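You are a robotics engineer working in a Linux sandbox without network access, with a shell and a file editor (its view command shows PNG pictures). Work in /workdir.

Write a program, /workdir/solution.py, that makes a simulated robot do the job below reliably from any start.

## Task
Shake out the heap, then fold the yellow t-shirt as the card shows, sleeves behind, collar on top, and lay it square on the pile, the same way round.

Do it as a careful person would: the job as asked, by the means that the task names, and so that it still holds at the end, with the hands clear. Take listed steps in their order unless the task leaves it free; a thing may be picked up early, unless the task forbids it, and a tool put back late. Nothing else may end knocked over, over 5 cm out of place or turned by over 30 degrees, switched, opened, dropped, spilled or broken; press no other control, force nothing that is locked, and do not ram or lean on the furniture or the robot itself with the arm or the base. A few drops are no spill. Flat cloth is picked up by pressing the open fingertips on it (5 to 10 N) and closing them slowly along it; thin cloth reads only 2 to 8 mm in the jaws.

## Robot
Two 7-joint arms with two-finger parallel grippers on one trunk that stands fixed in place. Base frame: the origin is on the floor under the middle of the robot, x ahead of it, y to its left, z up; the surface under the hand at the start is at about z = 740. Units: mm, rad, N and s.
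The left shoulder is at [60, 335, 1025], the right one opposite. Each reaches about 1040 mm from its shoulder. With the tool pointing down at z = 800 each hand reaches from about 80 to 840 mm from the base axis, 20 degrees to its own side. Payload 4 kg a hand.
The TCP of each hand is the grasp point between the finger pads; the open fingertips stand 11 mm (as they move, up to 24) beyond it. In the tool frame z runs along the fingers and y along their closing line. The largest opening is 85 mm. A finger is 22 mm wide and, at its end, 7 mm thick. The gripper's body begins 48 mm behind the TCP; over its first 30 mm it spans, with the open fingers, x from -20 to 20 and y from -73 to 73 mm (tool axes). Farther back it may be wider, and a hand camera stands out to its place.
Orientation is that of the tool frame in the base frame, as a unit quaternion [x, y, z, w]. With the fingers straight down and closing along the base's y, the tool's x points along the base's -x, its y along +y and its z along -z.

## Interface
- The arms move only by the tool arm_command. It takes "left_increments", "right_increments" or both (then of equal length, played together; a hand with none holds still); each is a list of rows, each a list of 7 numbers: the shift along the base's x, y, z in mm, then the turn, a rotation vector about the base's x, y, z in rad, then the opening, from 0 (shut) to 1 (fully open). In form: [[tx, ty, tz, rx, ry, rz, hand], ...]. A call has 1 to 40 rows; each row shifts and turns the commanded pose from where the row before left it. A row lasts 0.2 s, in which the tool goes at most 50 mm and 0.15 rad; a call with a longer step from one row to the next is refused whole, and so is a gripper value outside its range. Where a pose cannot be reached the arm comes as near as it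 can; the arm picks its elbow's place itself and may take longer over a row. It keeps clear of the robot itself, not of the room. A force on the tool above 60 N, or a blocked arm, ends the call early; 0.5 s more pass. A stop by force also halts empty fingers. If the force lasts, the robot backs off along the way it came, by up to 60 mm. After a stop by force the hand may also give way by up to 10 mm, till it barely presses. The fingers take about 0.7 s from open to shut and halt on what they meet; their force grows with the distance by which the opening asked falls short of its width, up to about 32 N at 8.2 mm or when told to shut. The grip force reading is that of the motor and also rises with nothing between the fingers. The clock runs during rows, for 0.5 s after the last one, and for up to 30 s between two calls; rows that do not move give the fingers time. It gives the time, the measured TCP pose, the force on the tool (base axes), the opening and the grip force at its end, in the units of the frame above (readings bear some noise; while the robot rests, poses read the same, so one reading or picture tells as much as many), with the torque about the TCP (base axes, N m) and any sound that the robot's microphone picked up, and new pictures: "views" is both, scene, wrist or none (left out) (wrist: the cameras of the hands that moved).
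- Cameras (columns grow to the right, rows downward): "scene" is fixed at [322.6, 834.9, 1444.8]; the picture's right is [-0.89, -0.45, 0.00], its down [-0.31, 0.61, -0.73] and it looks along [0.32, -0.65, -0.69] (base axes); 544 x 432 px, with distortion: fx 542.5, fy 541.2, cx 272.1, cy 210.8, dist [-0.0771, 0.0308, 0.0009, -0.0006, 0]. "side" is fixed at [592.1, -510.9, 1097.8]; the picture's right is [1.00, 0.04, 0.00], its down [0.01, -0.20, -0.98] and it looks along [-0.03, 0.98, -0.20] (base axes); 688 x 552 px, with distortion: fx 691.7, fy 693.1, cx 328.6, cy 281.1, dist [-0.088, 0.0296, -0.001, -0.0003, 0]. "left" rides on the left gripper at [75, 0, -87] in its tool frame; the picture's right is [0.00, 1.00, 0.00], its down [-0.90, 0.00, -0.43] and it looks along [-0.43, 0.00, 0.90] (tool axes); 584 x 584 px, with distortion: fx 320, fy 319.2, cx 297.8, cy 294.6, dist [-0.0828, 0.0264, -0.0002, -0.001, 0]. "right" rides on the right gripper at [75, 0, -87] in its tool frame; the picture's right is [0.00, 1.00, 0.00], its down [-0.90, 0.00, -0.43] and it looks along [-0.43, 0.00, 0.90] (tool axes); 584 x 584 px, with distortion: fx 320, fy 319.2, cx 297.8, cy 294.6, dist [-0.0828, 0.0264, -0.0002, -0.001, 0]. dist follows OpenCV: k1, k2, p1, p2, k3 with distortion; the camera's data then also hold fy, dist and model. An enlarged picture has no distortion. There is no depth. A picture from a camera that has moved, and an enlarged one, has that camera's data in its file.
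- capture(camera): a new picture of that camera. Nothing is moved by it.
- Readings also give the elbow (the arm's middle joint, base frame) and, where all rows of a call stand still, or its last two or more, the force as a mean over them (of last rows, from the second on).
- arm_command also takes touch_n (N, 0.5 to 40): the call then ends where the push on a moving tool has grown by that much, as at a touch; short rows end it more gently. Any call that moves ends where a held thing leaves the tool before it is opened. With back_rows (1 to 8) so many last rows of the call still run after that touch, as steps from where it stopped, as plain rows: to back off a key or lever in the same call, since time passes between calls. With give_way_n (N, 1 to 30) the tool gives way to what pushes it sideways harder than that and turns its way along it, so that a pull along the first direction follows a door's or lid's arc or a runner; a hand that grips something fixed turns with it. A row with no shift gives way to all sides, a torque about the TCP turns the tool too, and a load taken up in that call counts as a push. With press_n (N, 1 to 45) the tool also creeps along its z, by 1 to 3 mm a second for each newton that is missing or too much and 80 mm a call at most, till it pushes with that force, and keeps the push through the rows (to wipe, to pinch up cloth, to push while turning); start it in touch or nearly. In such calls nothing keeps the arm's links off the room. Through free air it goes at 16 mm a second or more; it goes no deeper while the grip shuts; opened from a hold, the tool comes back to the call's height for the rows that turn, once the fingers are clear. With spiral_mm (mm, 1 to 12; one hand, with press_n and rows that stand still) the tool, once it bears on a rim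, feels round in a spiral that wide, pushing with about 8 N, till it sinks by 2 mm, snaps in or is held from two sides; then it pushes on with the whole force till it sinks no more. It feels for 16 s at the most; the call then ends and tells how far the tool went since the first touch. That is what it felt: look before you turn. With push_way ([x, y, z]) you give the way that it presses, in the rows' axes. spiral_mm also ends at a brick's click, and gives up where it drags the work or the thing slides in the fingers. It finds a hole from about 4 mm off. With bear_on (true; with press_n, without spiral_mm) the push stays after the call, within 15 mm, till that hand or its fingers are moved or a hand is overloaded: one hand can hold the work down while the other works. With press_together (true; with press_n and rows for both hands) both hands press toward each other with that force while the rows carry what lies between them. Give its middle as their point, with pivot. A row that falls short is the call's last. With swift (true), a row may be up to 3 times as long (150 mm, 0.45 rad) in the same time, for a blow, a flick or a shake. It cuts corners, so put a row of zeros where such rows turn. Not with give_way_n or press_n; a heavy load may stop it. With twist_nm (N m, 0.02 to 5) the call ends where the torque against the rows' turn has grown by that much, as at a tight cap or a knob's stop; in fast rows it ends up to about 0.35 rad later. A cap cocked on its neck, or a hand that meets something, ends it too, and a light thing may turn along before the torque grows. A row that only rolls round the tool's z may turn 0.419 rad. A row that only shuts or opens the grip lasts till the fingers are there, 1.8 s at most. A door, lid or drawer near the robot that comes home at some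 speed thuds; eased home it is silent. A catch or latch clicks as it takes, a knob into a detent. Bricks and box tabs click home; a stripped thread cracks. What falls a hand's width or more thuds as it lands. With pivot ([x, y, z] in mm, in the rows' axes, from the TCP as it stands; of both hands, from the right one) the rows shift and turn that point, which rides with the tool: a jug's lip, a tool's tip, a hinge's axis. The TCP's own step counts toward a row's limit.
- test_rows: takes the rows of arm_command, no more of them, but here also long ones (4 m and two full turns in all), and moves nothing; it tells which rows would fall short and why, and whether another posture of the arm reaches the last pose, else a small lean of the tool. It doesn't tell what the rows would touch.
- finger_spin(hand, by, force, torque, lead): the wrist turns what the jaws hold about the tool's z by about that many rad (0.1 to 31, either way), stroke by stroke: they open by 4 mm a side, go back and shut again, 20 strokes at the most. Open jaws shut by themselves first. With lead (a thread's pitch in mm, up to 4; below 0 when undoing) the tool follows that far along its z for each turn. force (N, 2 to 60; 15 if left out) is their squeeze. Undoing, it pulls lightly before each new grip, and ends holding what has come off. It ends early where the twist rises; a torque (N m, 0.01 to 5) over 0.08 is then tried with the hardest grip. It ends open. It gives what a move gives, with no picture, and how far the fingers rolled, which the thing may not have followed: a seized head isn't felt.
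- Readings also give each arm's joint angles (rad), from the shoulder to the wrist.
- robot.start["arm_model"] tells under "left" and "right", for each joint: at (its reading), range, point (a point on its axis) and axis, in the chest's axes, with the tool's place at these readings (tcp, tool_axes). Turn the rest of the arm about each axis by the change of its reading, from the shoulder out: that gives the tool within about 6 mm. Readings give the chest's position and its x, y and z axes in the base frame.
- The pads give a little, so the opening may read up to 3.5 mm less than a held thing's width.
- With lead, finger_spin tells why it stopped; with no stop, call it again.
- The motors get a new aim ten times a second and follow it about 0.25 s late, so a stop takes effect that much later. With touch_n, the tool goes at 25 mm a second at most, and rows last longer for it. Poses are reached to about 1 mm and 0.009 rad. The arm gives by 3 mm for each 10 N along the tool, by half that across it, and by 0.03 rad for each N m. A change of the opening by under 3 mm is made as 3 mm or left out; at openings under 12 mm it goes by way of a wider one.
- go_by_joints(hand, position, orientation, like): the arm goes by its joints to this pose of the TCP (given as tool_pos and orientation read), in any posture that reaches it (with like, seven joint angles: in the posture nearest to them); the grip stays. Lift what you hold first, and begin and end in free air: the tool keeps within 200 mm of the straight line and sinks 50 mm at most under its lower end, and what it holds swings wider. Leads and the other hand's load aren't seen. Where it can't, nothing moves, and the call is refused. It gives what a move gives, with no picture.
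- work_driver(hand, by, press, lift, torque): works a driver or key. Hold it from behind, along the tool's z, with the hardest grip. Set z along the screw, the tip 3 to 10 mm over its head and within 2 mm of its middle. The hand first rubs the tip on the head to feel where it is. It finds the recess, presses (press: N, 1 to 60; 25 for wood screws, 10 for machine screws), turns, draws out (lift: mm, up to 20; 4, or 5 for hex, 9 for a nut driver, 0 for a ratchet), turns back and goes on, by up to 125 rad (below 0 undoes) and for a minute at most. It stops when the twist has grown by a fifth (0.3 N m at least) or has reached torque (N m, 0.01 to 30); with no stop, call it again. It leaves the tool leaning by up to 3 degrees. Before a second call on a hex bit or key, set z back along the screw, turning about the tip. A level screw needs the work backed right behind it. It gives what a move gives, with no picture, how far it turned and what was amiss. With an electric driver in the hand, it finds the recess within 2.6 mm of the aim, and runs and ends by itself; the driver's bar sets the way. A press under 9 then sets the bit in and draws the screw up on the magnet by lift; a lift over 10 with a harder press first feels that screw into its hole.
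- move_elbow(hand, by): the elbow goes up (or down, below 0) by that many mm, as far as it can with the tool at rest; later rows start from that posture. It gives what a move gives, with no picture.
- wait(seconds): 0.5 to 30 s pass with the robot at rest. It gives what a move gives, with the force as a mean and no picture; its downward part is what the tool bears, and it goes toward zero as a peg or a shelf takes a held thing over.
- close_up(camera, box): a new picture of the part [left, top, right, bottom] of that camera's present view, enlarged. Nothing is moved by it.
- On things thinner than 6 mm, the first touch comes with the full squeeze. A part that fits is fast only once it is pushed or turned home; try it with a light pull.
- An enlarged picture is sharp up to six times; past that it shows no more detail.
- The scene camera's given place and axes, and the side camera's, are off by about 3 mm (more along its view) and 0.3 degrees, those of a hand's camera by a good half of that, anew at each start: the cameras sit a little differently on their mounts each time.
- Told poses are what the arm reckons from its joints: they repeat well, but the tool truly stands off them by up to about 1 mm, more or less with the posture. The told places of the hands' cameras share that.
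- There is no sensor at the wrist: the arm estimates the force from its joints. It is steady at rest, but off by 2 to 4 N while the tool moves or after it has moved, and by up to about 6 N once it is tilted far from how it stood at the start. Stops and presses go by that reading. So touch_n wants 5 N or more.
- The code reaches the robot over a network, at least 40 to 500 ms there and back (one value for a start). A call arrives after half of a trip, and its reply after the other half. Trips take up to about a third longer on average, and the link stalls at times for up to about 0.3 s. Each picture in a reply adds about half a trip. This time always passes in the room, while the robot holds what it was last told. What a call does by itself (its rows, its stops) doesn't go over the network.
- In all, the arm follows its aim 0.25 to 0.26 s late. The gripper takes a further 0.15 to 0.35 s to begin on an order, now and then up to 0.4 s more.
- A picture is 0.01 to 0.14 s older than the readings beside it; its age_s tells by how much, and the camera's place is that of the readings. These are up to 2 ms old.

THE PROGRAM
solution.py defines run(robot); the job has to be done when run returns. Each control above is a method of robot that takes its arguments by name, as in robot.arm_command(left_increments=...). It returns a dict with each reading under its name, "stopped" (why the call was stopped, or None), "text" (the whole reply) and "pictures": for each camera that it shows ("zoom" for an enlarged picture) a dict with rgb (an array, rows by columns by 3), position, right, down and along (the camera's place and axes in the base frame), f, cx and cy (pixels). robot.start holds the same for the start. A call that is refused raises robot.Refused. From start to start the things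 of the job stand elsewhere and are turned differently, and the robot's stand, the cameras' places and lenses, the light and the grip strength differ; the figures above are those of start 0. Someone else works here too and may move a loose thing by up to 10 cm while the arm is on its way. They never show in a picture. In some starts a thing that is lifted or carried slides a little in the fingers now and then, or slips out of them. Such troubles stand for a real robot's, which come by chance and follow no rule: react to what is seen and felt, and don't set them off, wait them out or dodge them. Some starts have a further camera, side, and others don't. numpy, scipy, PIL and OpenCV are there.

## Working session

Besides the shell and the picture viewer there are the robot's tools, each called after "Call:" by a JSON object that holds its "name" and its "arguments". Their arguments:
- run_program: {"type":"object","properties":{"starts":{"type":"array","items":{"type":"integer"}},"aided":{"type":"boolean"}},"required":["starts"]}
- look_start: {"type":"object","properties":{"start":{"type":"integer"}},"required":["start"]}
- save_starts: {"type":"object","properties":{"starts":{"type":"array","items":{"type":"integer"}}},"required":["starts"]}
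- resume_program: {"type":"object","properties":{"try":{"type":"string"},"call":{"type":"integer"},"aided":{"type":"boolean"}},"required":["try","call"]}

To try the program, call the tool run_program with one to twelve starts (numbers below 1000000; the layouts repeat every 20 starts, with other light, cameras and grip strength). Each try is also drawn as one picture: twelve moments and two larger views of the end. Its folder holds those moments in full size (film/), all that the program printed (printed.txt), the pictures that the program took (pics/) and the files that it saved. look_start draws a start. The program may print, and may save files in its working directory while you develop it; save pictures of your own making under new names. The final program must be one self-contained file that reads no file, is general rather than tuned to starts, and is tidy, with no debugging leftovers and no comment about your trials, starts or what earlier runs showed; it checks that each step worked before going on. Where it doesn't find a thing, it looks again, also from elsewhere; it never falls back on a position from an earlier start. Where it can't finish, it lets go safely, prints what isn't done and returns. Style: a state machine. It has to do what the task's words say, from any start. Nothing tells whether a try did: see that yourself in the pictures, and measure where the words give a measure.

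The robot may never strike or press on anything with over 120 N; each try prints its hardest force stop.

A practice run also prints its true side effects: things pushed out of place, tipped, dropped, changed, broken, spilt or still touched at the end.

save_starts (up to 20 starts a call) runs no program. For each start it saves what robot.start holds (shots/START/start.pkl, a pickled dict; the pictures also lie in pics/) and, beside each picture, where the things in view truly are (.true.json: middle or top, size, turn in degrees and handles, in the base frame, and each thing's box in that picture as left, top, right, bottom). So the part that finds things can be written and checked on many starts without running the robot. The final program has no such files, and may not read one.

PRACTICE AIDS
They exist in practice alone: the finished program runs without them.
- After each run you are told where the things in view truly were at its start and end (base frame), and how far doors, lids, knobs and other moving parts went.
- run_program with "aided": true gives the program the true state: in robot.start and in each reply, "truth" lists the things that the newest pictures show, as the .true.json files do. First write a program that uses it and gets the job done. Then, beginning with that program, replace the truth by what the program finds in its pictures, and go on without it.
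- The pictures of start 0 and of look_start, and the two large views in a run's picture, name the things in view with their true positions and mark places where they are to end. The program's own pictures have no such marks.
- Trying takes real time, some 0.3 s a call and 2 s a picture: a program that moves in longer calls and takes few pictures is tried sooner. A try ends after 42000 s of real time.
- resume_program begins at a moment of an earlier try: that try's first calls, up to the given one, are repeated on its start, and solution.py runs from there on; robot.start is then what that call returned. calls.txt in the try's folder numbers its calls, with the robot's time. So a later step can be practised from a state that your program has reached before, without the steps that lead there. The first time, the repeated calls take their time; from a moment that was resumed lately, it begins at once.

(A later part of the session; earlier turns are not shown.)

```bash
cd /workdir; cat dev/exp7.py | head -40; cat dev/w.py; cat dev/fake2.py
```

```text
VAR={ # layout: overrides
 2:dict(),
 3:dict(SIDE_APEX=(.5,1.2),HEM_HANDS=('left',),STRIP_GRIP=(40,16)),
 4:dict(CORNER_FIRST=True,CORNER_TURN=0,SHAKE_PATH=((165,1175),(175,1080),(310,910),(440,815),(540,790))),
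 7:dict(SIDE_RELEASE=(30,24),HEM_HANDS=('left',),SHAKE_PATH=((165,1150),(175,1050),(290,900),(420,810),(570,785))),
 14:dict(CORNER_FIRST=True,CORNER_TURN=0,SIDE_APEX=(.5,1.15),HALF_WIDTH=82,SHAKE_SPACING=410),
 1:dict(SIDE_APEX=(.45,1.1),SIDE_RELEASE=(40,0),SIDE_LEAN=20,HEM_HANDS=('left',),STRIP_GRIP=(48,18)),
 19:dict(CROSS_GRIP=(40,10)),
 9:dict(CROSS_GRIP=(32,8),SPREAD_RELEASE=(20,0),SIDE_APEX=(.42,1.0),SIDE_RELEASE=(40,0),SIDE_LEAN=0),
 13:dict(CROSS_GRIP=(44,16),SIDE_APEX=(.5,1.2),HALF_WIDTH=82),
 16:dict(CROSS_GRIP=(44,8),CROSS_ASKEW=0,CORNER_FIRST=True,CORNER_TURN=20,SIDE_RELEASE=(34,20)),
 6:dict(CROSS_GRIP=(28,10),SPREAD_RELEASE=(4,30),SIDE_LEAN=50,SIDE_RELEASE=(24,0)),
 17:dict(CROSS_ASKEW=30,SPREAD_RELEASE=(16,14),HEM_HANDS=('left',),STRIP_GRIP=(30,10),SIDE_APEX=(.55,1.35)),
}
class Exp(Job):
    MAX_VISITS={State.SHAKE:2,State.SPREAD:3,State.FOLD_SIDES:1}
    def __init__(self,robot):
        Job.__init__(self,robot); A=self.arms; p0,l0=A.pinch,A.let_go
        def pinch(t,o,**kw):
            say('     targets',{h:np.round(v).astype(int).tolist() for h,v in t.items()}); return p0(t,o,**kw)
        def let_go(*a,**kw):
            if self.visits[State.SPREAD]: self.snap('left','side')
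            return l0(*a,**kw)
        A.pinch,A.let_go=pinch,let_go
    def snap(self,*cams):
        for c in cams:
            try: self.robot.capture(camera=c)
            except self.robot.Refused: pass
    def edges(self): return self.cloth.sides(self.top,np.arange(40.,421,40)).round().astype(int).T.tolist()
    def survey(self):
        s=Job.survey(self); k=which(self.pile); v=VAR.get(k,{}); say('     layout',k,v)
        for a,b in v.items(): setattr(self,a,b)
        say('     pile',rr(self.pile),round(self.pile_top,1),'edge',self.edge,'place',rr(self.flat_place())); return s
    def assess(self):
        s=Job.assess(self); say('     assess',s.name,'hem',rr(self.hem),'face_up',self.face_up,'top',rr(self.top))
        if s is State.SPREAD and self.visits[State.SPREAD]>=1 and not self.face_up and abs(wrap(self.hem.angle))<30: self.top=self.find_top(self.hem); s=State.FOLD_SIDES; say('     forced on')
        return s
    def fold_sleeve(self,side):
        say('     side',side,self.HALF_WIDTH,'top',rr(self.top),self.edges()); Job.fold_sleeve(self,side)
    def fold_corners(self):
# python3 dev/w.py RUN ks pattern:index:z[,pattern:index:z..] out cols halfx halfy scale  -> views centred on the yellow cloth
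import sys,glob,pickle; sys.path.insert(0,'/workdir/dev'); import ov,numpy as np,cv2
a=sys.argv; run,ks,pats,out,cols=a[1:6]; hx,hy,s=int(a[6]),int(a[7]),float(a[8]); ims=[]
for k in ks.split(','):
    for pt in pats.split(','):
        p,i,z=pt.split(':'); fs=sorted(glob.glob(f'/workdir/runs/{run}_start{k}/*{p}.pkl')); i=int(i); z=float(z)
        if not -len(fs)<=i<len(fs): ims.append(np.zeros((10,10,3),np.uint8)); continue
        P=pickle.load(open(fs[i],'rb')); im=ov.ortho(P,250,900,-250,750,.25,z).astype(float); r,g,b=np.moveaxis(im,-1,0)
        m=((g-b)/np.maximum(r-b,10)>.68)&((r-b)/np.maximum(r,20)>.4)&(r>40); m=cv2.morphologyEx(m.astype(np.uint8),cv2.MORPH_OPEN,np.ones((3,3)))
        q=np.argwhere(m); c=(q.min(0)+q.max(0))/2 if len(q) else np.array([80,90]); cx,cy=int(900-c[0]*4),int(750-c[1]*4)
        ims.append(ov.view(fs[i],(cx-hx,cx+hx,cy-hy,cy+hy),s,z))
ov.grid(ims,int(cols),out)
# dry run with a scripted flat-fold shirt and synthetic pictures
import sys,os,pickle,json,copy,math,numpy as np,cv2
sys.path.insert(0,'/workdir/dev')
from fake import *
CARD={0:((769,564),(846,149)),1:((835,615),(705,215)),2:((862,600),(862,180)),3:((815,620),(750,205)),4:((742,530),(790,115)),5:((850,585),(785,175)),6:((797,565),(785,145)),7:((840,605),(730,220)),8:((860,600),(797,185)),9:((790,540),(800,120)),10:((805,595),(750,180)),11:((758,600),(800,190)),12:((813,545),(830,125)),13:((850,630),(722,225)),14:((795,650),(800,235)),15:((790,585),(775,170)),16:((825,520),(830,105)),17:((760,560),(820,145)),18:((745,540),(850,130)),19:((705,575),(800,160))}
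HALF=[(0,55),(17,90),(30,150),(92,245),(160,205),(178,160),(440,160)]
SHIRT=np.array(HALF+[(u,-v) for u,v in HALF[::-1]]+[(12,0)],float)
U=lambda a:np.array([math.cos(math.radians(a)),math.sin(math.radians(a))])
def clip(P,o,n):
    out=[]
    for a,b in zip(P,np.roll(P,-1,0)):
        da,db=(a-o)@n,(b-o)@n
        if da>=0: out.append(a)
        if da*db<0: out.append(a+(b-a)*da/(da-db))
    return np.array(out)
class Fake2(Fake):
    def __init__(s,k,verbose=False):
        Fake.__init__(s,k); s.k=k; s.st['stopped']=None; T=s.start['truth']
        b=[t for t in T if 'blue' in t['name']][0]; s.pile=(np.array(b['centre'][:2]),b['yaw']+90)
        y=[t for t in T if 'yellow' in t['name']][0]; c=np.array(y['own_corners'])[2:,:2]; e=(c[0]-c[1])/np.linalg.norm(c[0]-c[1]); n=np.array([-e[1],e[0]]); m=c.mean(0)
        s.polys=[np.array([c[0]+22*e+12*n,m+30*e+80*n,m-30*e+80*n,c[1]-22*e+12*n,c[1]-22*e-12*n,m-80*n,c[0]+22*e-12*n])]
        s.neck=None; s.z=742; s.held={}; s.phase=0; s.A=k in(0,2,3,4,7,8,12,14,15); s.face_up=not s.A; s.maxz=0
    def tip(s,h): return np.array(s.st[h+'_tool_pos'])+22*Rot.from_quat(s.st[h+'_orientation']).apply([0,0,1.])
    def place(s,hem,ang,cut=0):
        a,l=U(ang),U(ang+90); P=hem+np.outer(SHIRT[:,0]-440,a)+np.outer(SHIRT[:,1],l)
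        s.polys=[clip(P,hem-a*(440-cut),a)] if cut else [P]
        return a,l
    def arm_command(s,**kw):
        before={h:s.tip(h) for h in SH}
        if 'press_n' in kw:
            for h in SH:
                if h+'_increments' in kw: s.held[h]=s.tip(h)[:2]; s.w=85*kw[h+'_increments'][0][6]
        rel=[h for h in s.held if h+'_increments' in kw and 'press_n' not in kw and kw[h+'_increments'][0][6]>0]
        if rel:
            A=np.mean([s.held[h] for h in rel],0); B=np.mean([before[h][:2] for h in rel],0)
            if len(rel)==2: d=before['left'][:2]-before['right'][:2]; ang=math.degrees(math.atan2(d[1],d[0]))-90
            if s.phase==0:
                a,l=s.place(B+U(ang)*235,ang,150); s.neck=(B+U(ang)*(235-160),ang) if s.A else None
                if s.A: s.neck=(B+U(ang)*(235-130),ang)
            elif s.phase==1: s.place(B+U(ang)*34,ang); s.neck=None; s.hem=(B+U(ang)*34,ang)
            elif len(rel)==1 and s.phase>=4:
                s.polys=s.polys[:-1]; s.phase-=1
            elif s.phase in(2,3,4):
                n=(B-A)/np.linalg.norm(B-A); o=(A+B)/2
                if s.phase==4: o=o+n*s.w/4+n*s.w/4
                new=[]
                for P in s.polys:
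                    k_,f=clip(P,o,n),clip(P,o,-n)
                    if len(k_): new.append(k_)
                    if len(f): new.append(f-2*np.outer((f-o)@n,n))
                s.polys=new
                if s.phase==3:
                    hem,ang=s.hem; a,l=U(ang),U(ang+90)
                    s.polys+=[np.array([hem+l*g*70,hem-a*50+l*g*140,hem-a*180+l*g*80]) for g in(1,-1)]
            else:
                a,l=U(ang),U(ang+90); c=B-a*37+a*110; s.polys=[np.array([c+a*i*110+l*j*90 for i,j in((1,1),(1,-1),(-1,-1),(-1,1))])]; s.z=812; s.neck=(c+a*125,ang)
            s.phase+=1; s.held={}
        st=Fake.arm_command(s,**kw); st['stopped']=None; return st
    def cam(s,h):
        q=Rot.from_quat(s.st[h+'_orientation']); p=np.array(s.st[h+'_tool_pos'])
        return dict(position=p+q.apply([75,0,-87]),right=q.apply([0,1,0.]),down=q.apply([-.9027,0,-.4303]),along=q.apply([-.4303,0,.9027]),f=320.,cx=292.,cy=292.)
    def render(s,c):
        im=np.zeros((584,584,3),np.uint8); im[:]=(90,90,95)
        def px(P,z):
            d=np.column_stack([P,np.broadcast_to(z,len(P))])-c['position']; w=np.maximum(d@c['along'],30)
            return np.int32(np.stack([c['f']*(d@c['right'])/w+c['cx'],c['f']*(d@c['down'])/w+c['cy']],-1)*16)
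        fill=lambda P,z,col:cv2.fillPoly(im,[px(np.array(P,float),z)],col,cv2.LINE_AA,4)
        def arc(o,ang,z,col): cv2.polylines(im,[px(np.array([o+60*U(ang+t) for t in range(100,261,5)]),z)],False,col,1,cv2.LINE_AA,4)
        fill([(347,-500),(347,1000),(950,1000),(950,-500)],740,(150,105,65))
        a,b=np.array(CARD[s.k],float); fill([a,b,b+[20,0],a+[20,0]],np.array([740,740,860,860]),(225,225,220))
        o,ang=s.pile; R=lambda L,W:[o+U(ang)*i*L/2+U(ang+90)*j*W/2 for i,j in((1,1),(1,-1),(-1,-1),(-1,1))]
        fill(R(240,240),754,(120,120,120)); fill(R(218,182),796,(60,90,170)); arc(o+U(ang)*120,ang,796,(35,55,110))
        for P in s.polys: fill(P,s.z,(220,190,50))
        if s.neck: arc(*s.neck,s.z,(160,135,35))
        return {**c,'rgb':np.clip(im+np.random.randn(584,584,3)*2,0,255).astype(np.uint8)}
    def capture(s,camera):
        if camera not in SH: raise Refused('no')
        return {'pictures':{camera:s.render(s.cam(camera))}}
    def close_up(s,camera,box):
        assert 0<=box[0]<box[2]<=584 and 0<=box[1]<box[3]<=584,box
        c=s.cam(camera); g=584/(box[2]-box[0]); c.update(f=c['f']*g,cx=(c['cx']-box[0])*g,cy=(c['cy']-box[1])*g)
        return {'pictures':{'zoom':s.render(c)}}
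if __name__=='__main__':
    src=open('/workdir/solution.py').read()
    for k in map(int,sys.argv[1:]):
        d=f'/tmp/dry/{k}'; os.system(f'rm -rf {d}; mkdir -p {d}'); os.chdir(d); g={'__name__':'sol'}
        import types; m=types.ModuleType('sol'); sys.modules['sol']=m; exec(compile(src,'solution.py','exec'),m.__dict__)
        print('==',k); f=Fake2(k); m.run(f); print('   time',round(f.st['time_s']),'calls',f.n,'pile',f.pile)
        if os.path.exists('log.txt'):
            L=open('log.txt').read().split('\n')
            for i,l in enumerate(L):
                if 'WARN' in l: print('  ',L[i-1][:L[i-1].find('t=')],l.strip())
```

```bash
cd /workdir; ls runs/011_start24 | head -80; python3 dev/w.py 012 40,41,44,45,47,48,49,51,58,59 "fold_corner_leftzoom:-1:746,fold_hem_leftzoom:-1:754,inspect_rightzoom:0:816" out/b.png 6 240 150 0.7
```

```text
01_survey_left.pkl
02_survey_right.pkl
03_survey_right.pkl
04_survey_rightzoom.pkl
05_survey_right.pkl
06_survey_rightzoom.pkl
07_assess_left.pkl
08_assess_left.pkl
09_assess_leftzoom.pkl
10_assess_left.pkl
11_assess_left.pkl
12_assess_leftzoom.pkl
13_spread_left.pkl
14_spread_side.pkl
15_assess_left.pkl
16_assess_left.pkl
17_assess_leftzoom.pkl
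18_assess_left.pkl
19_fold_sides_left.pkl
20_fold_sides_side.pkl
21_fold_sides_left.pkl
22_fold_sides_side.pkl
23_fold_sides_left.pkl
24_fold_sides_left.pkl
25_fold_sides_leftzoom.pkl
26_fold_sides_left.pkl
27_fold_sides_side.pkl
28_fold_sides_left.pkl
29_fold_sides_left.pkl
30_fold_sides_leftzoom.pkl
31_fold_sides_left.pkl
32_fold_sides_side.pkl
33_fold_sides_left.pkl
34_fold_sides_side.pkl
35_fold_sides_left.pkl
36_fold_sides_left.pkl
37_fold_sides_leftzoom.pkl
38_fold_sides_left.pkl
39_fold_sides_side.pkl
40_fold_sides_left.pkl
41_fold_sides_left.pkl
42_fold_sides_leftzoom.pkl
43_fold_corners_left.pkl
44_fold_corners_side.pkl
45_fold_corners_left.pkl
46_fold_corners_left.pkl
47_fold_corners_leftzoom.pkl
48_fold_hem_left.pkl
49_fold_hem_side.pkl
50_fold_hem_left.pkl
51_fold_hem_left.pkl
52_fold_hem_leftzoom.pkl
53_fold_hem_left.pkl
54_fold_hem_leftzoom.pkl
55_turn_over_right.pkl
56_turn_over_right.pkl
57_turn_over_rightzoom.pkl
58_turn_over_right.pkl
59_turn_over_rightzoom.pkl
60_turn_over_left.pkl
61_turn_over_scene.pkl
62_turn_over_side.pkl
63_turn_over_left.pkl
64_turn_over_side.pkl
65_inspect_right.pkl
66_inspect_rightzoom.pkl
67_inspect_right.pkl
68_inspect_rightzoom.pkl
calls.txt
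film
film.png
log.txt
pics
printed.txt
solution.py
```

View /workdir/out/b.png

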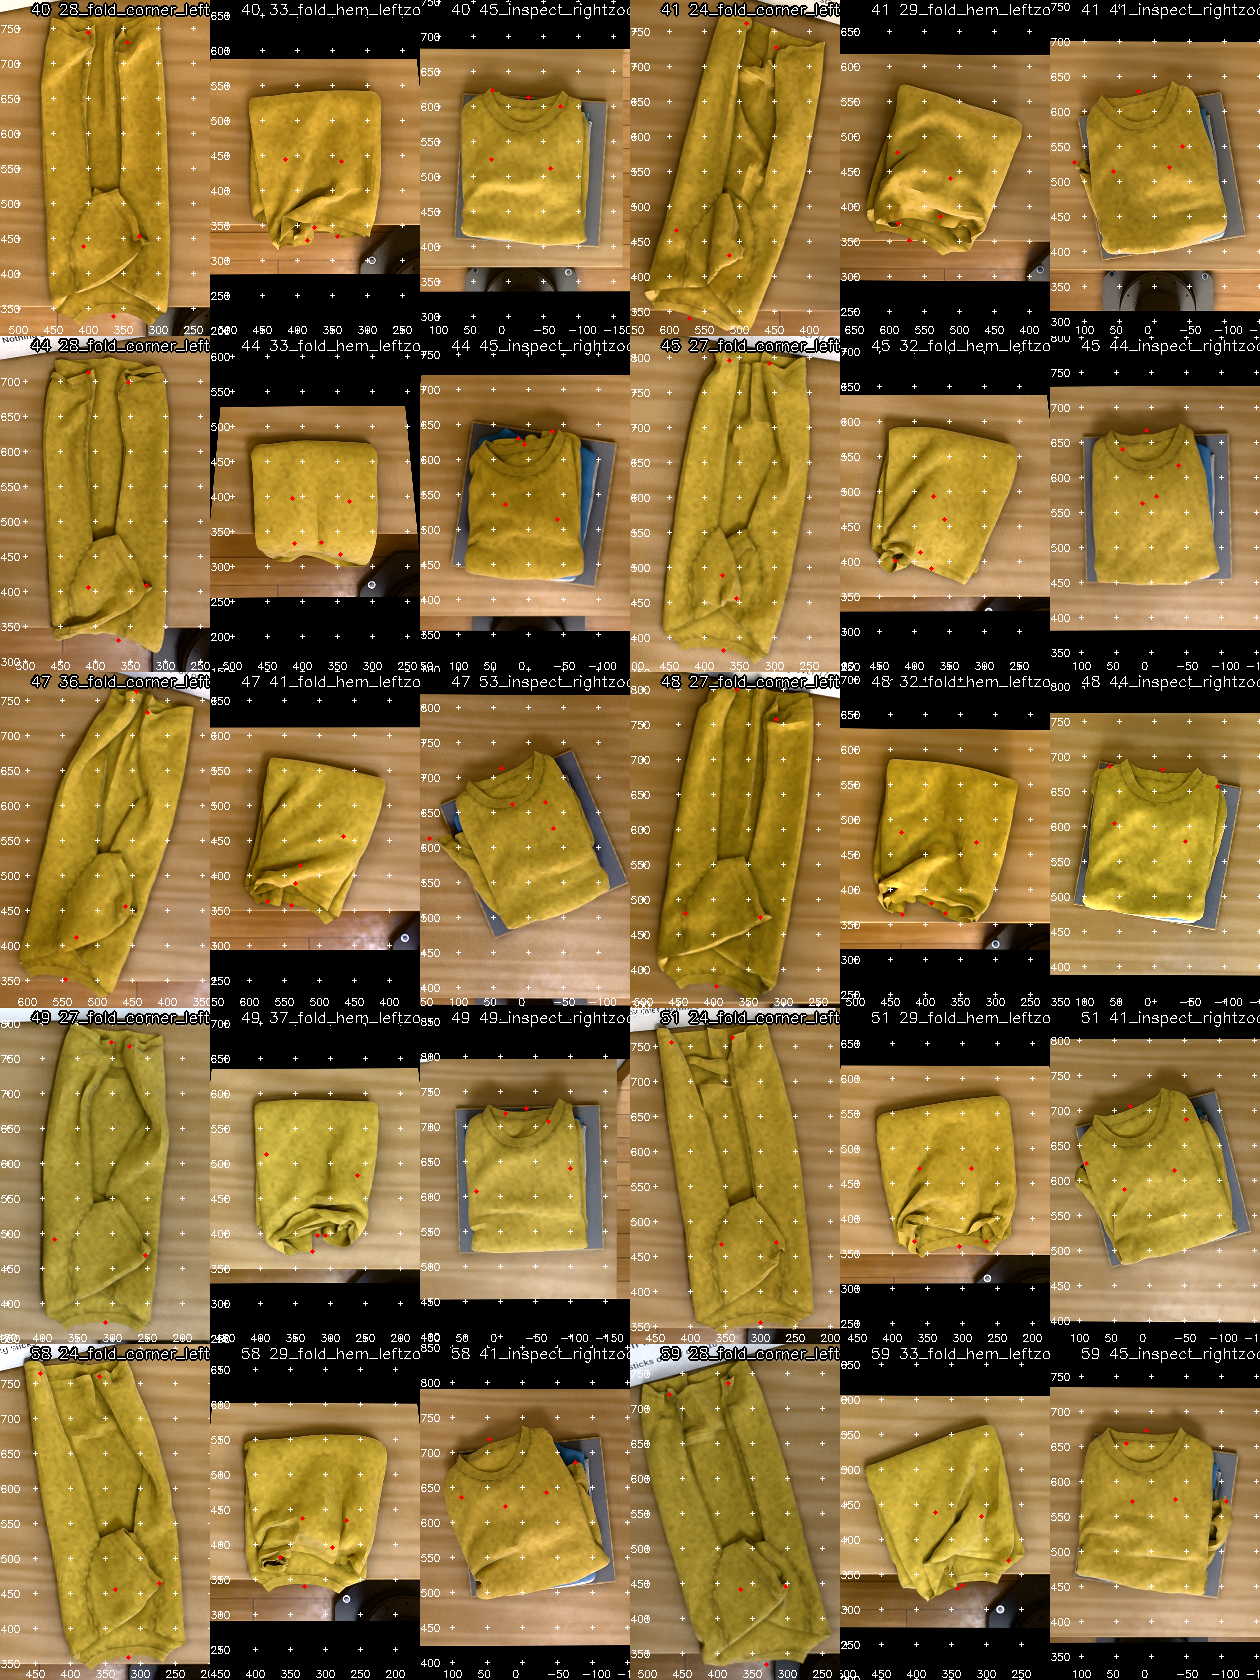

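```bash
cd /workdir; python3 dev/w.py 011 24,34,36 "assess_leftzoom:-1:742,fold_sides_leftzoom:0:746,fold_sides_leftzoom:1:746,fold_sides_leftzoom:2:746,fold_sides_leftzoom:3:746,fold_corners_leftzoom:-1:746,fold_hem_leftzoom:-1:754,inspect_rightzoom:0:816" out/a.png 4 250 250 0.66; grep -n "fold_sides\|targets\|side " runs/011_start34/log.txt | cut -c1-220 | sed -n 1,60p
```

```text
12:     targets {'left': [505, 519, 740, 120, 0, 0], 'right': [611, 339, 740, 93, -3, 46]}
26:     targets {'left': [709, 335, 740, 6, 0, 0], 'right': [430, 308, 740, 6, 10, 1]}
38:     targets {'left': [710, 168, 740, -5, 28, -3]}
39:[fold_sides.fold_corner.pinch] #42 t=79 real=2045 l:[708, 168, 748] F[1, -2, 1] w27.9 g0
40:[fold_sides.fold_corner.pinch] #43 t=81 real=2111 l:[709, 171, 749] F[1, 0, 7] w2.7 g26
41:[fold_sides.fold_corner] #44 t=84 real=2183 l:[733, 296, 752] F[-1, -2, 3] w2.7 g26
42:[fold_sides.fold_corner.let_go] #47 t=86 real=2252 l:[734, 321, 850] F[1, -2, 0] w27.9 g0
43:     side -1 82 top ([319, 356], -5.2) [[-155, -218, -253, -218, -164, -163, -162, -162, -164, -161], [153, 204, 236, 215, 163, 163, 163, 162, 162, 163]]
44:     targets {'left': [412, 105, 740, -5, 0, 0]}
45:[fold_sides.fold_sleeve.pinch] #48 t=90 real=2266 l:[410, 103, 744] F[1, -1, 0] w32.0 g0
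46:[fold_sides.fold_sleeve.pinch] #49 t=92 real=2278 l:[411, 104, 742] F[0, 1, 6] w0.0 g20
47:[fold_sides.fold_sleeve.let_go] #52 t=95 real=2292 l:[410, 102, 839] F[0, -1, 0] w32.0 g0
48:[fold_sides.fold_sleeve.look] #53 t=99 real=2305 l:[492, 388, 1197] F[0, -2, 1] w84.7 g0 r:[411, -123, 1053] F[0, 1, 0] w85.3 g0
49:     truth 25_fold_sides_leftzoom {'corners': [[768, 489, 742], [453, 574, 754], [327, 290, 756], [764, 270, 753]], 'top_z': 765.0, 'own_corners': [[768, 489, 742], [753, 311, 760], [480, 141, 746], [457, 561, 749]], 
50:     targets {'left': [488, 185, 740, -5, 0, 0]}
51:[fold_sides.fold_sleeve.pinch] #57 t=103 real=2342 l:[487, 183, 746] F[-1, 0, 1] w32.3 g0
52:[fold_sides.fold_sleeve.pinch] #58 t=110 real=2596 l:[489, 182, 745] F[2, -4, 7] w5.4 g5
53:[fold_sides.fold_sleeve] #59 t=112 real=2695 l:[504, 368, 766] F[0, -4, 2] w4.8 g3
54:[fold_sides.fold_sleeve.let_go] #62 t=115 real=2773 l:[504, 368, 866] F[0, -3, -1] w32.0 g0
55:[fold_sides.look] #63 t=117 real=2785 l:[490, 391, 1196] F[-1, -2, 0] w84.7 g0 r:[411, -123, 1053] F[1, 0, 0] w85.3 g0
56:     truth 30_fold_sides_leftzoom {'corners': [[768, 489, 742], [453, 574, 754], [329, 299, 752], [764, 268, 753]], 'top_z': 772.0, 'own_corners': [[768, 489, 742], [750, 326, 763], [506, 333, 754], [457, 561, 749]], 
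57:     targets {'left': [762, 482, 740, -5, 28, -3]}
58:[fold_sides.fold_corner.pinch] #67 t=122 real=2846 l:[760, 484, 749] F[1, -1, 1] w27.9 g0
59:[fold_sides.fold_corner.pinch] #68 t=125 real=2920 l:[762, 483, 748] F[1, -5, 7] w2.0 g26
60:[fold_sides.fold_corner] #69 t=127 real=3002 l:[753, 338, 751] F[1, 0, 2] w2.0 g26
61:[fold_sides.fold_corner.let_go] #72 t=130 real=3090 l:[750, 312, 850] F[0, -1, 1] w27.9 g0
62:     side 1 82 top ([319, 356], -5.2) [[-66, -69, -74, -77, -80, -81, -83, -78, -70, -61], [132, 194, 234, 216, 161, 163, 164, 166, 168, 171]]
63:     targets {'left': [460, 568, 740, -5, 0, 0]}
64:[fold_sides.fold_sleeve.pinch] #73 t=134 real=3107 l:[459, 569, 745] F[1, -3, 1] w32.0 g0
65:[fold_sides.fold_sleeve.pinch] #74 t=137 real=3124 l:[459, 569, 742] F[-1, -5, 8] w0.0 g19
66:[fold_sides.fold_sleeve.let_go] #77 t=140 real=3139 l:[459, 569, 837] F[1, -2, -1] w32.0 g0
67:[fold_sides.fold_sleeve.look] #78 t=143 real=3152 l:[492, 390, 1194] F[1, -3, 0] w85.3 g0 r:[411, -123, 1053] F[0, 1, 0] w85.3 g0
68:     truth 37_fold_sides_leftzoom {'corners': [[777, 377, 748], [427, 502, 750], [330, 305, 751], [749, 225, 752]], 'top_z': 772.0, 'own_corners': [[748, 319, 756], [754, 286, 754], [508, 333, 753], [501, 534, 749]], 
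69:     targets {'left': [507, 540, 740, -5, 0, 0]}
70:[fold_sides.fold_sleeve.pinch] #82 t=146 real=3188 l:[507, 541, 744] F[1, -1, 2] w32.0 g0
71:[fold_sides.fold_sleeve.pinch] #83 t=149 real=3286 l:[508, 540, 744] F[-1, -4, 7] w3.1 g26
72:[fold_sides.fold_sleeve] #84 t=153 real=3460 l:[486, 324, 768] F[0, -3, 0] w3.1 g26
73:[fold_sides.fold_sleeve.let_go] #87 t=156 real=3535 l:[486, 324, 869] F[-1, -1, 0] w32.0 g0
74:[fold_sides.strip_width.look] #88 t=158 real=3545 l:[490, 390, 1198] F[2, 0, 0] w84.7 g0 r:[411, -123, 1053] F[0, 1, 0] w85.3 g0
75:     truth 42_fold_sides_leftzoom {'corners': [[771, 384, 753], [359, 429, 745], [329, 310, 751], [749, 225, 752]], 'top_z': 780.0, 'own_corners': [[742, 316, 756], [754, 286, 754], [509, 327, 755], [484, 330, 764]], 
77:     targets {'left': [752, 229, 740, -8, 28, -4]}
85:     targets {'left': [762, 385, 743, 83, -1, -8], 'right': [758, 272, 743, 74, 16, 54]}
103:     targets {'left': [544, 417, 748, 82, -2, -14], 'right': [529, 275, 748, 82, 3, 18]}
```

View /workdir/out/a.png

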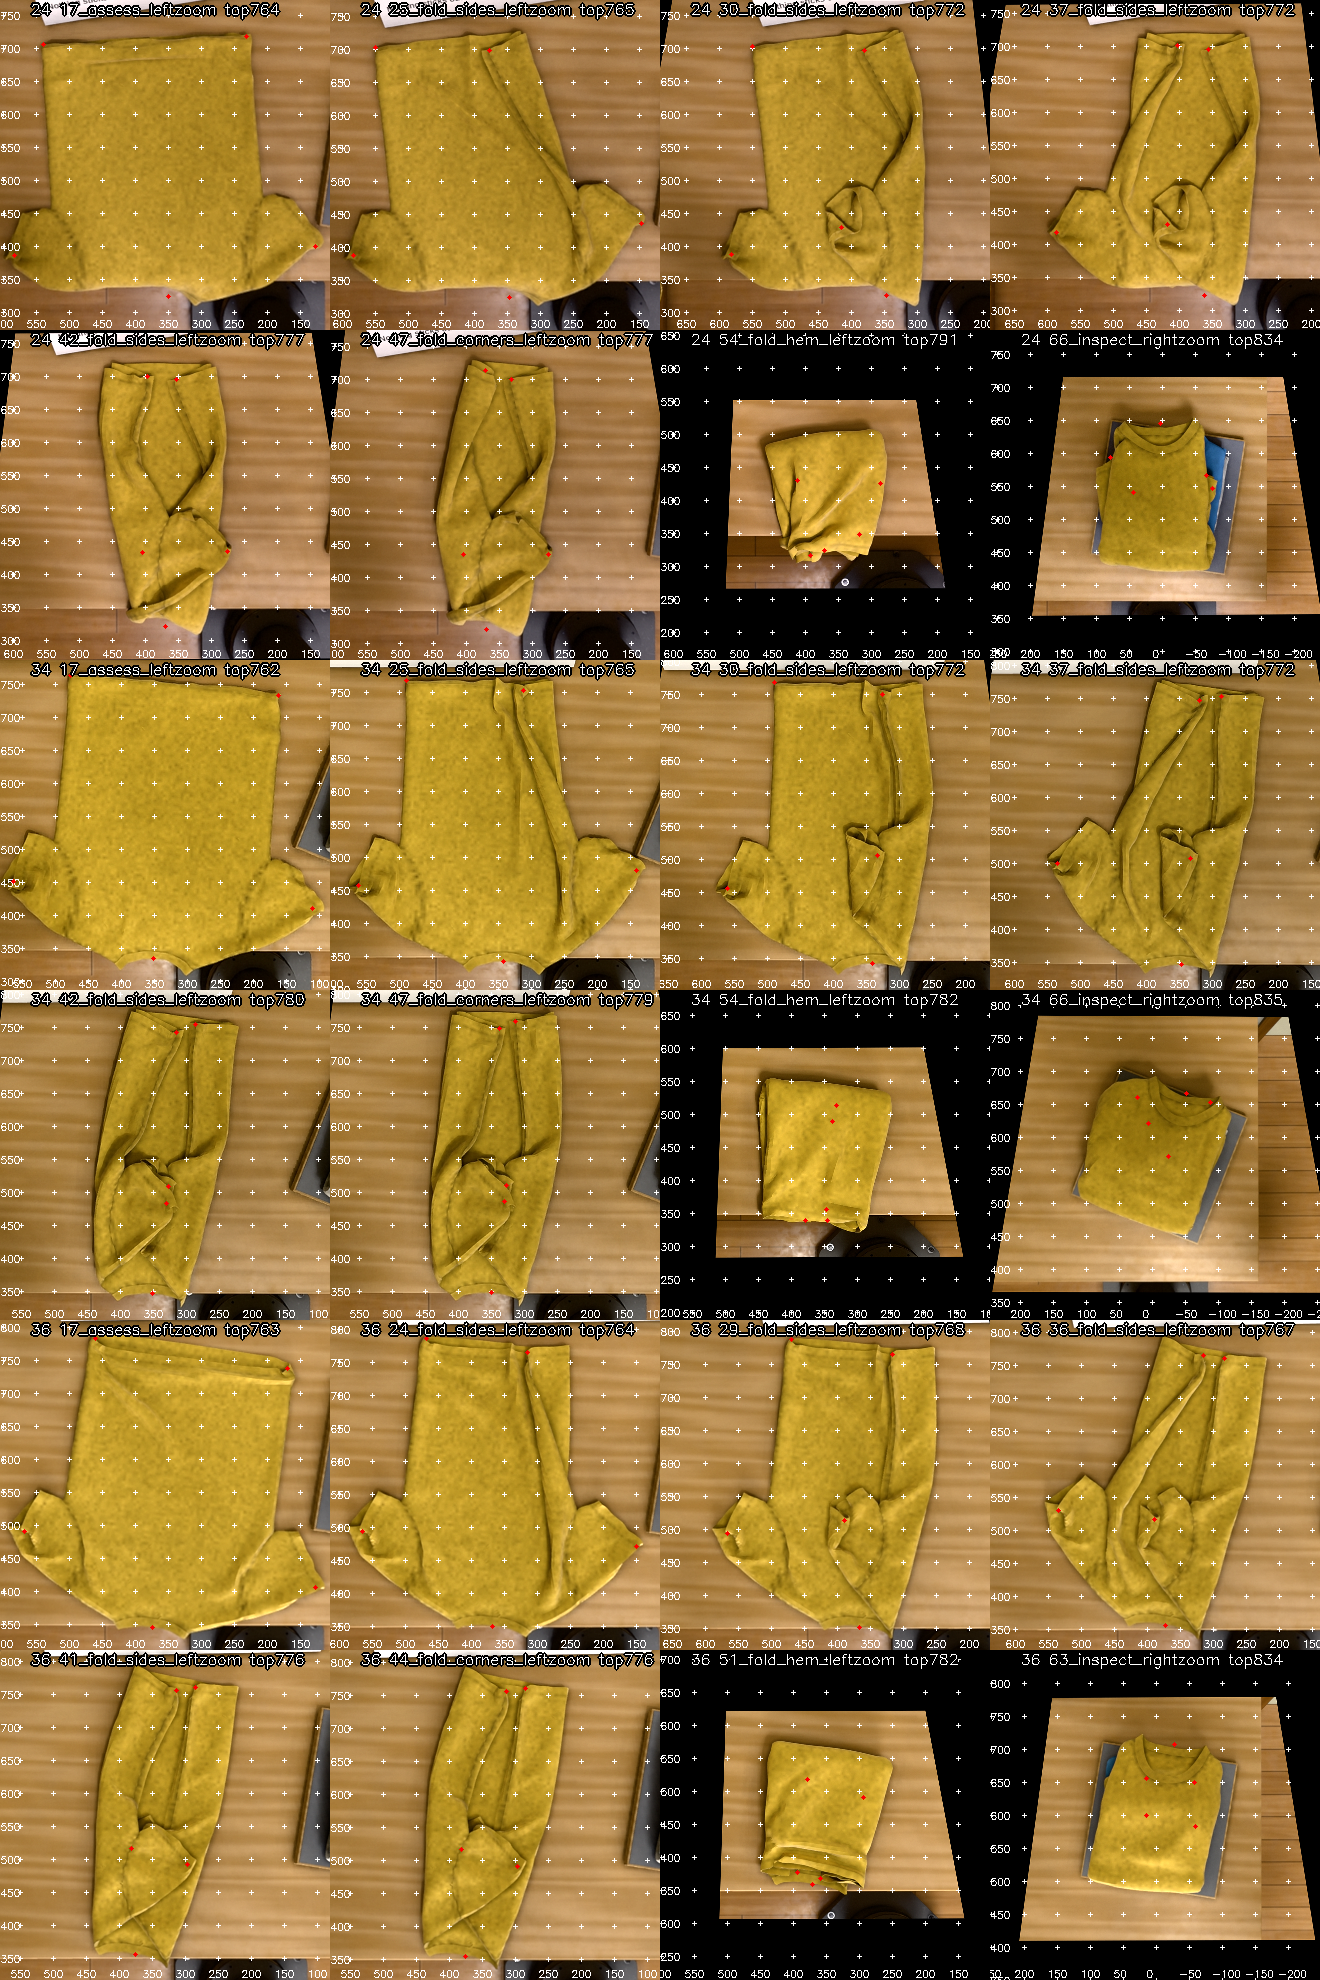

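```bash
cd /workdir; python3 dev/w.py 012 41,45,49,51,58,59,40,44 "assess_leftzoom:1:742,assess_leftzoom:-1:742" out/a.png 4 270 280 0.62
```

```text
(no output)
```

View /workdir/out/a.png

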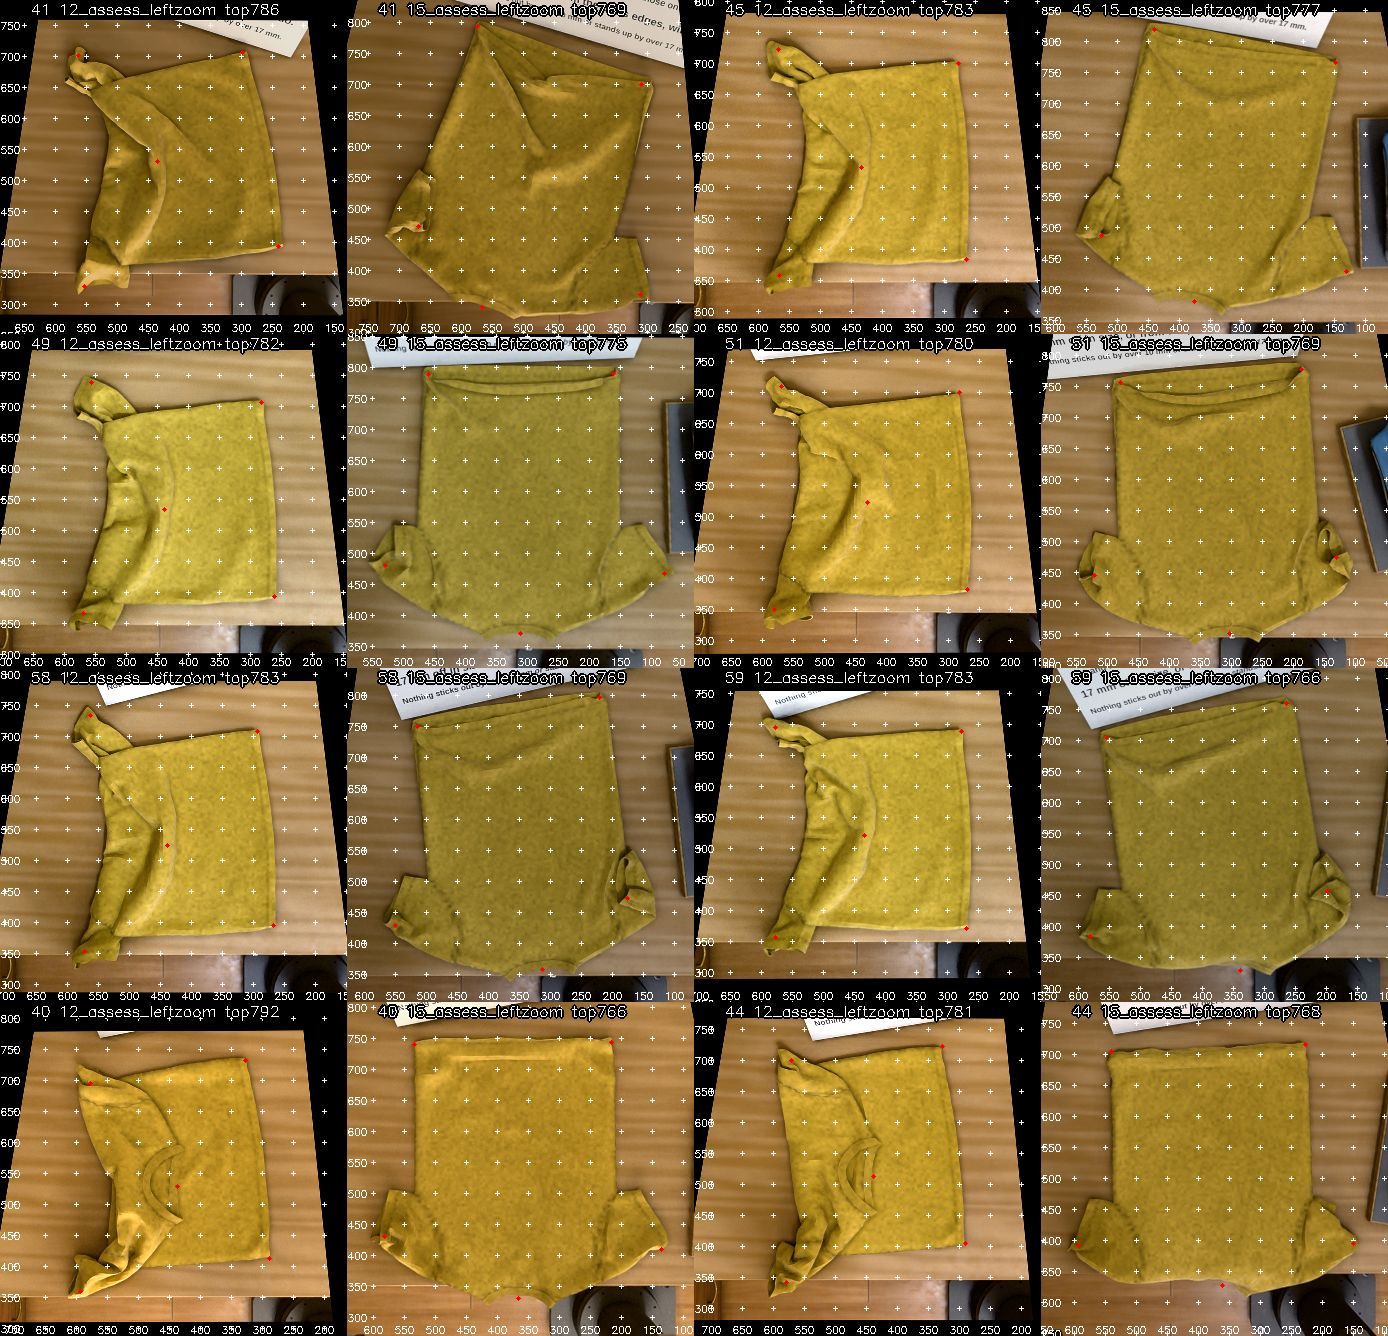

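```bash
cd /workdir; grep -h "^     > " runs/*/log.txt | sed 's/[0-9.-]\+/N/g' | sort | uniq -c | sort -rn | head -30; echo; grep -H "Trouble\|Missed\|Not done" runs/01*/printed.txt runs/009*/printed.txt | cut -c1-200
```

```text
      4      > right hand out of reach, approached as far as the arm can: row N (row N: joint N at its end (N is at the shoulder); short by N mm and N rad)
      2      > stopped in row N (right hand): the held thing left the tool; the commanded pose is now the measured one
      2      > left hand out of reach, approached as far as the arm can: row N (row N: the arm would meet the other arm; short by N mm and N rad)
      2      > left hand out of reach, approached as far as the arm can: row N (row N: joint N, N at its end (N is at the shoulder); short by N mm and N rad)
      1      > right hand out of reach, approached as far as the arm can: row N (row N: joint N, N at its end (N is at the shoulder); short by N mm and N rad)

runs/011_start21/printed.txt:Trouble in 'fold the sides and sleeves in': the left hand holds no cloth.
runs/011_start21/printed.txt:Not done: fold the sides and sleeves in, and what follows it: it was tried too often.
runs/011_start29/printed.txt:Trouble in 'fold the hem up to the collar': the hem wasn't caught.
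runs/011_start29/printed.txt:Not done: shake out the heap, and what follows it: it was tried too often.
runs/012_start42/printed.txt:Trouble in 'turn the shirt over onto the pile': a hand didn't get to the cloth.
runs/012_start42/printed.txt:Not done: find the shirt, and what follows it: exp end.
runs/012_start49/printed.txt:Missed in 'fold the hem up to the collar': the right hand caught too little cloth.
runs/012_start52/printed.txt:Trouble in 'turn the shirt over onto the pile': a hand didn't get to the cloth.
runs/012_start52/printed.txt:Not done: find the shirt, and what follows it: exp end.
runs/009_start12/printed.txt:Not done: lay the shirt flat, face down, and what follows it: it was tried too often.
runs/009_start15/printed.txt:Not done: lay the shirt flat, face down, and what follows it: it was tried too often.
runs/009_start2/printed.txt:Not done: lay the shirt flat, face down, and what follows it: it was tried too often.
runs/009_start6/printed.txt:Not done: lay the shirt flat, face down, and what follows it: it was tried too often.
runs/009_start8/printed.txt:Not done: lay the shirt flat, face down, and what follows it: it was tried too often.
```

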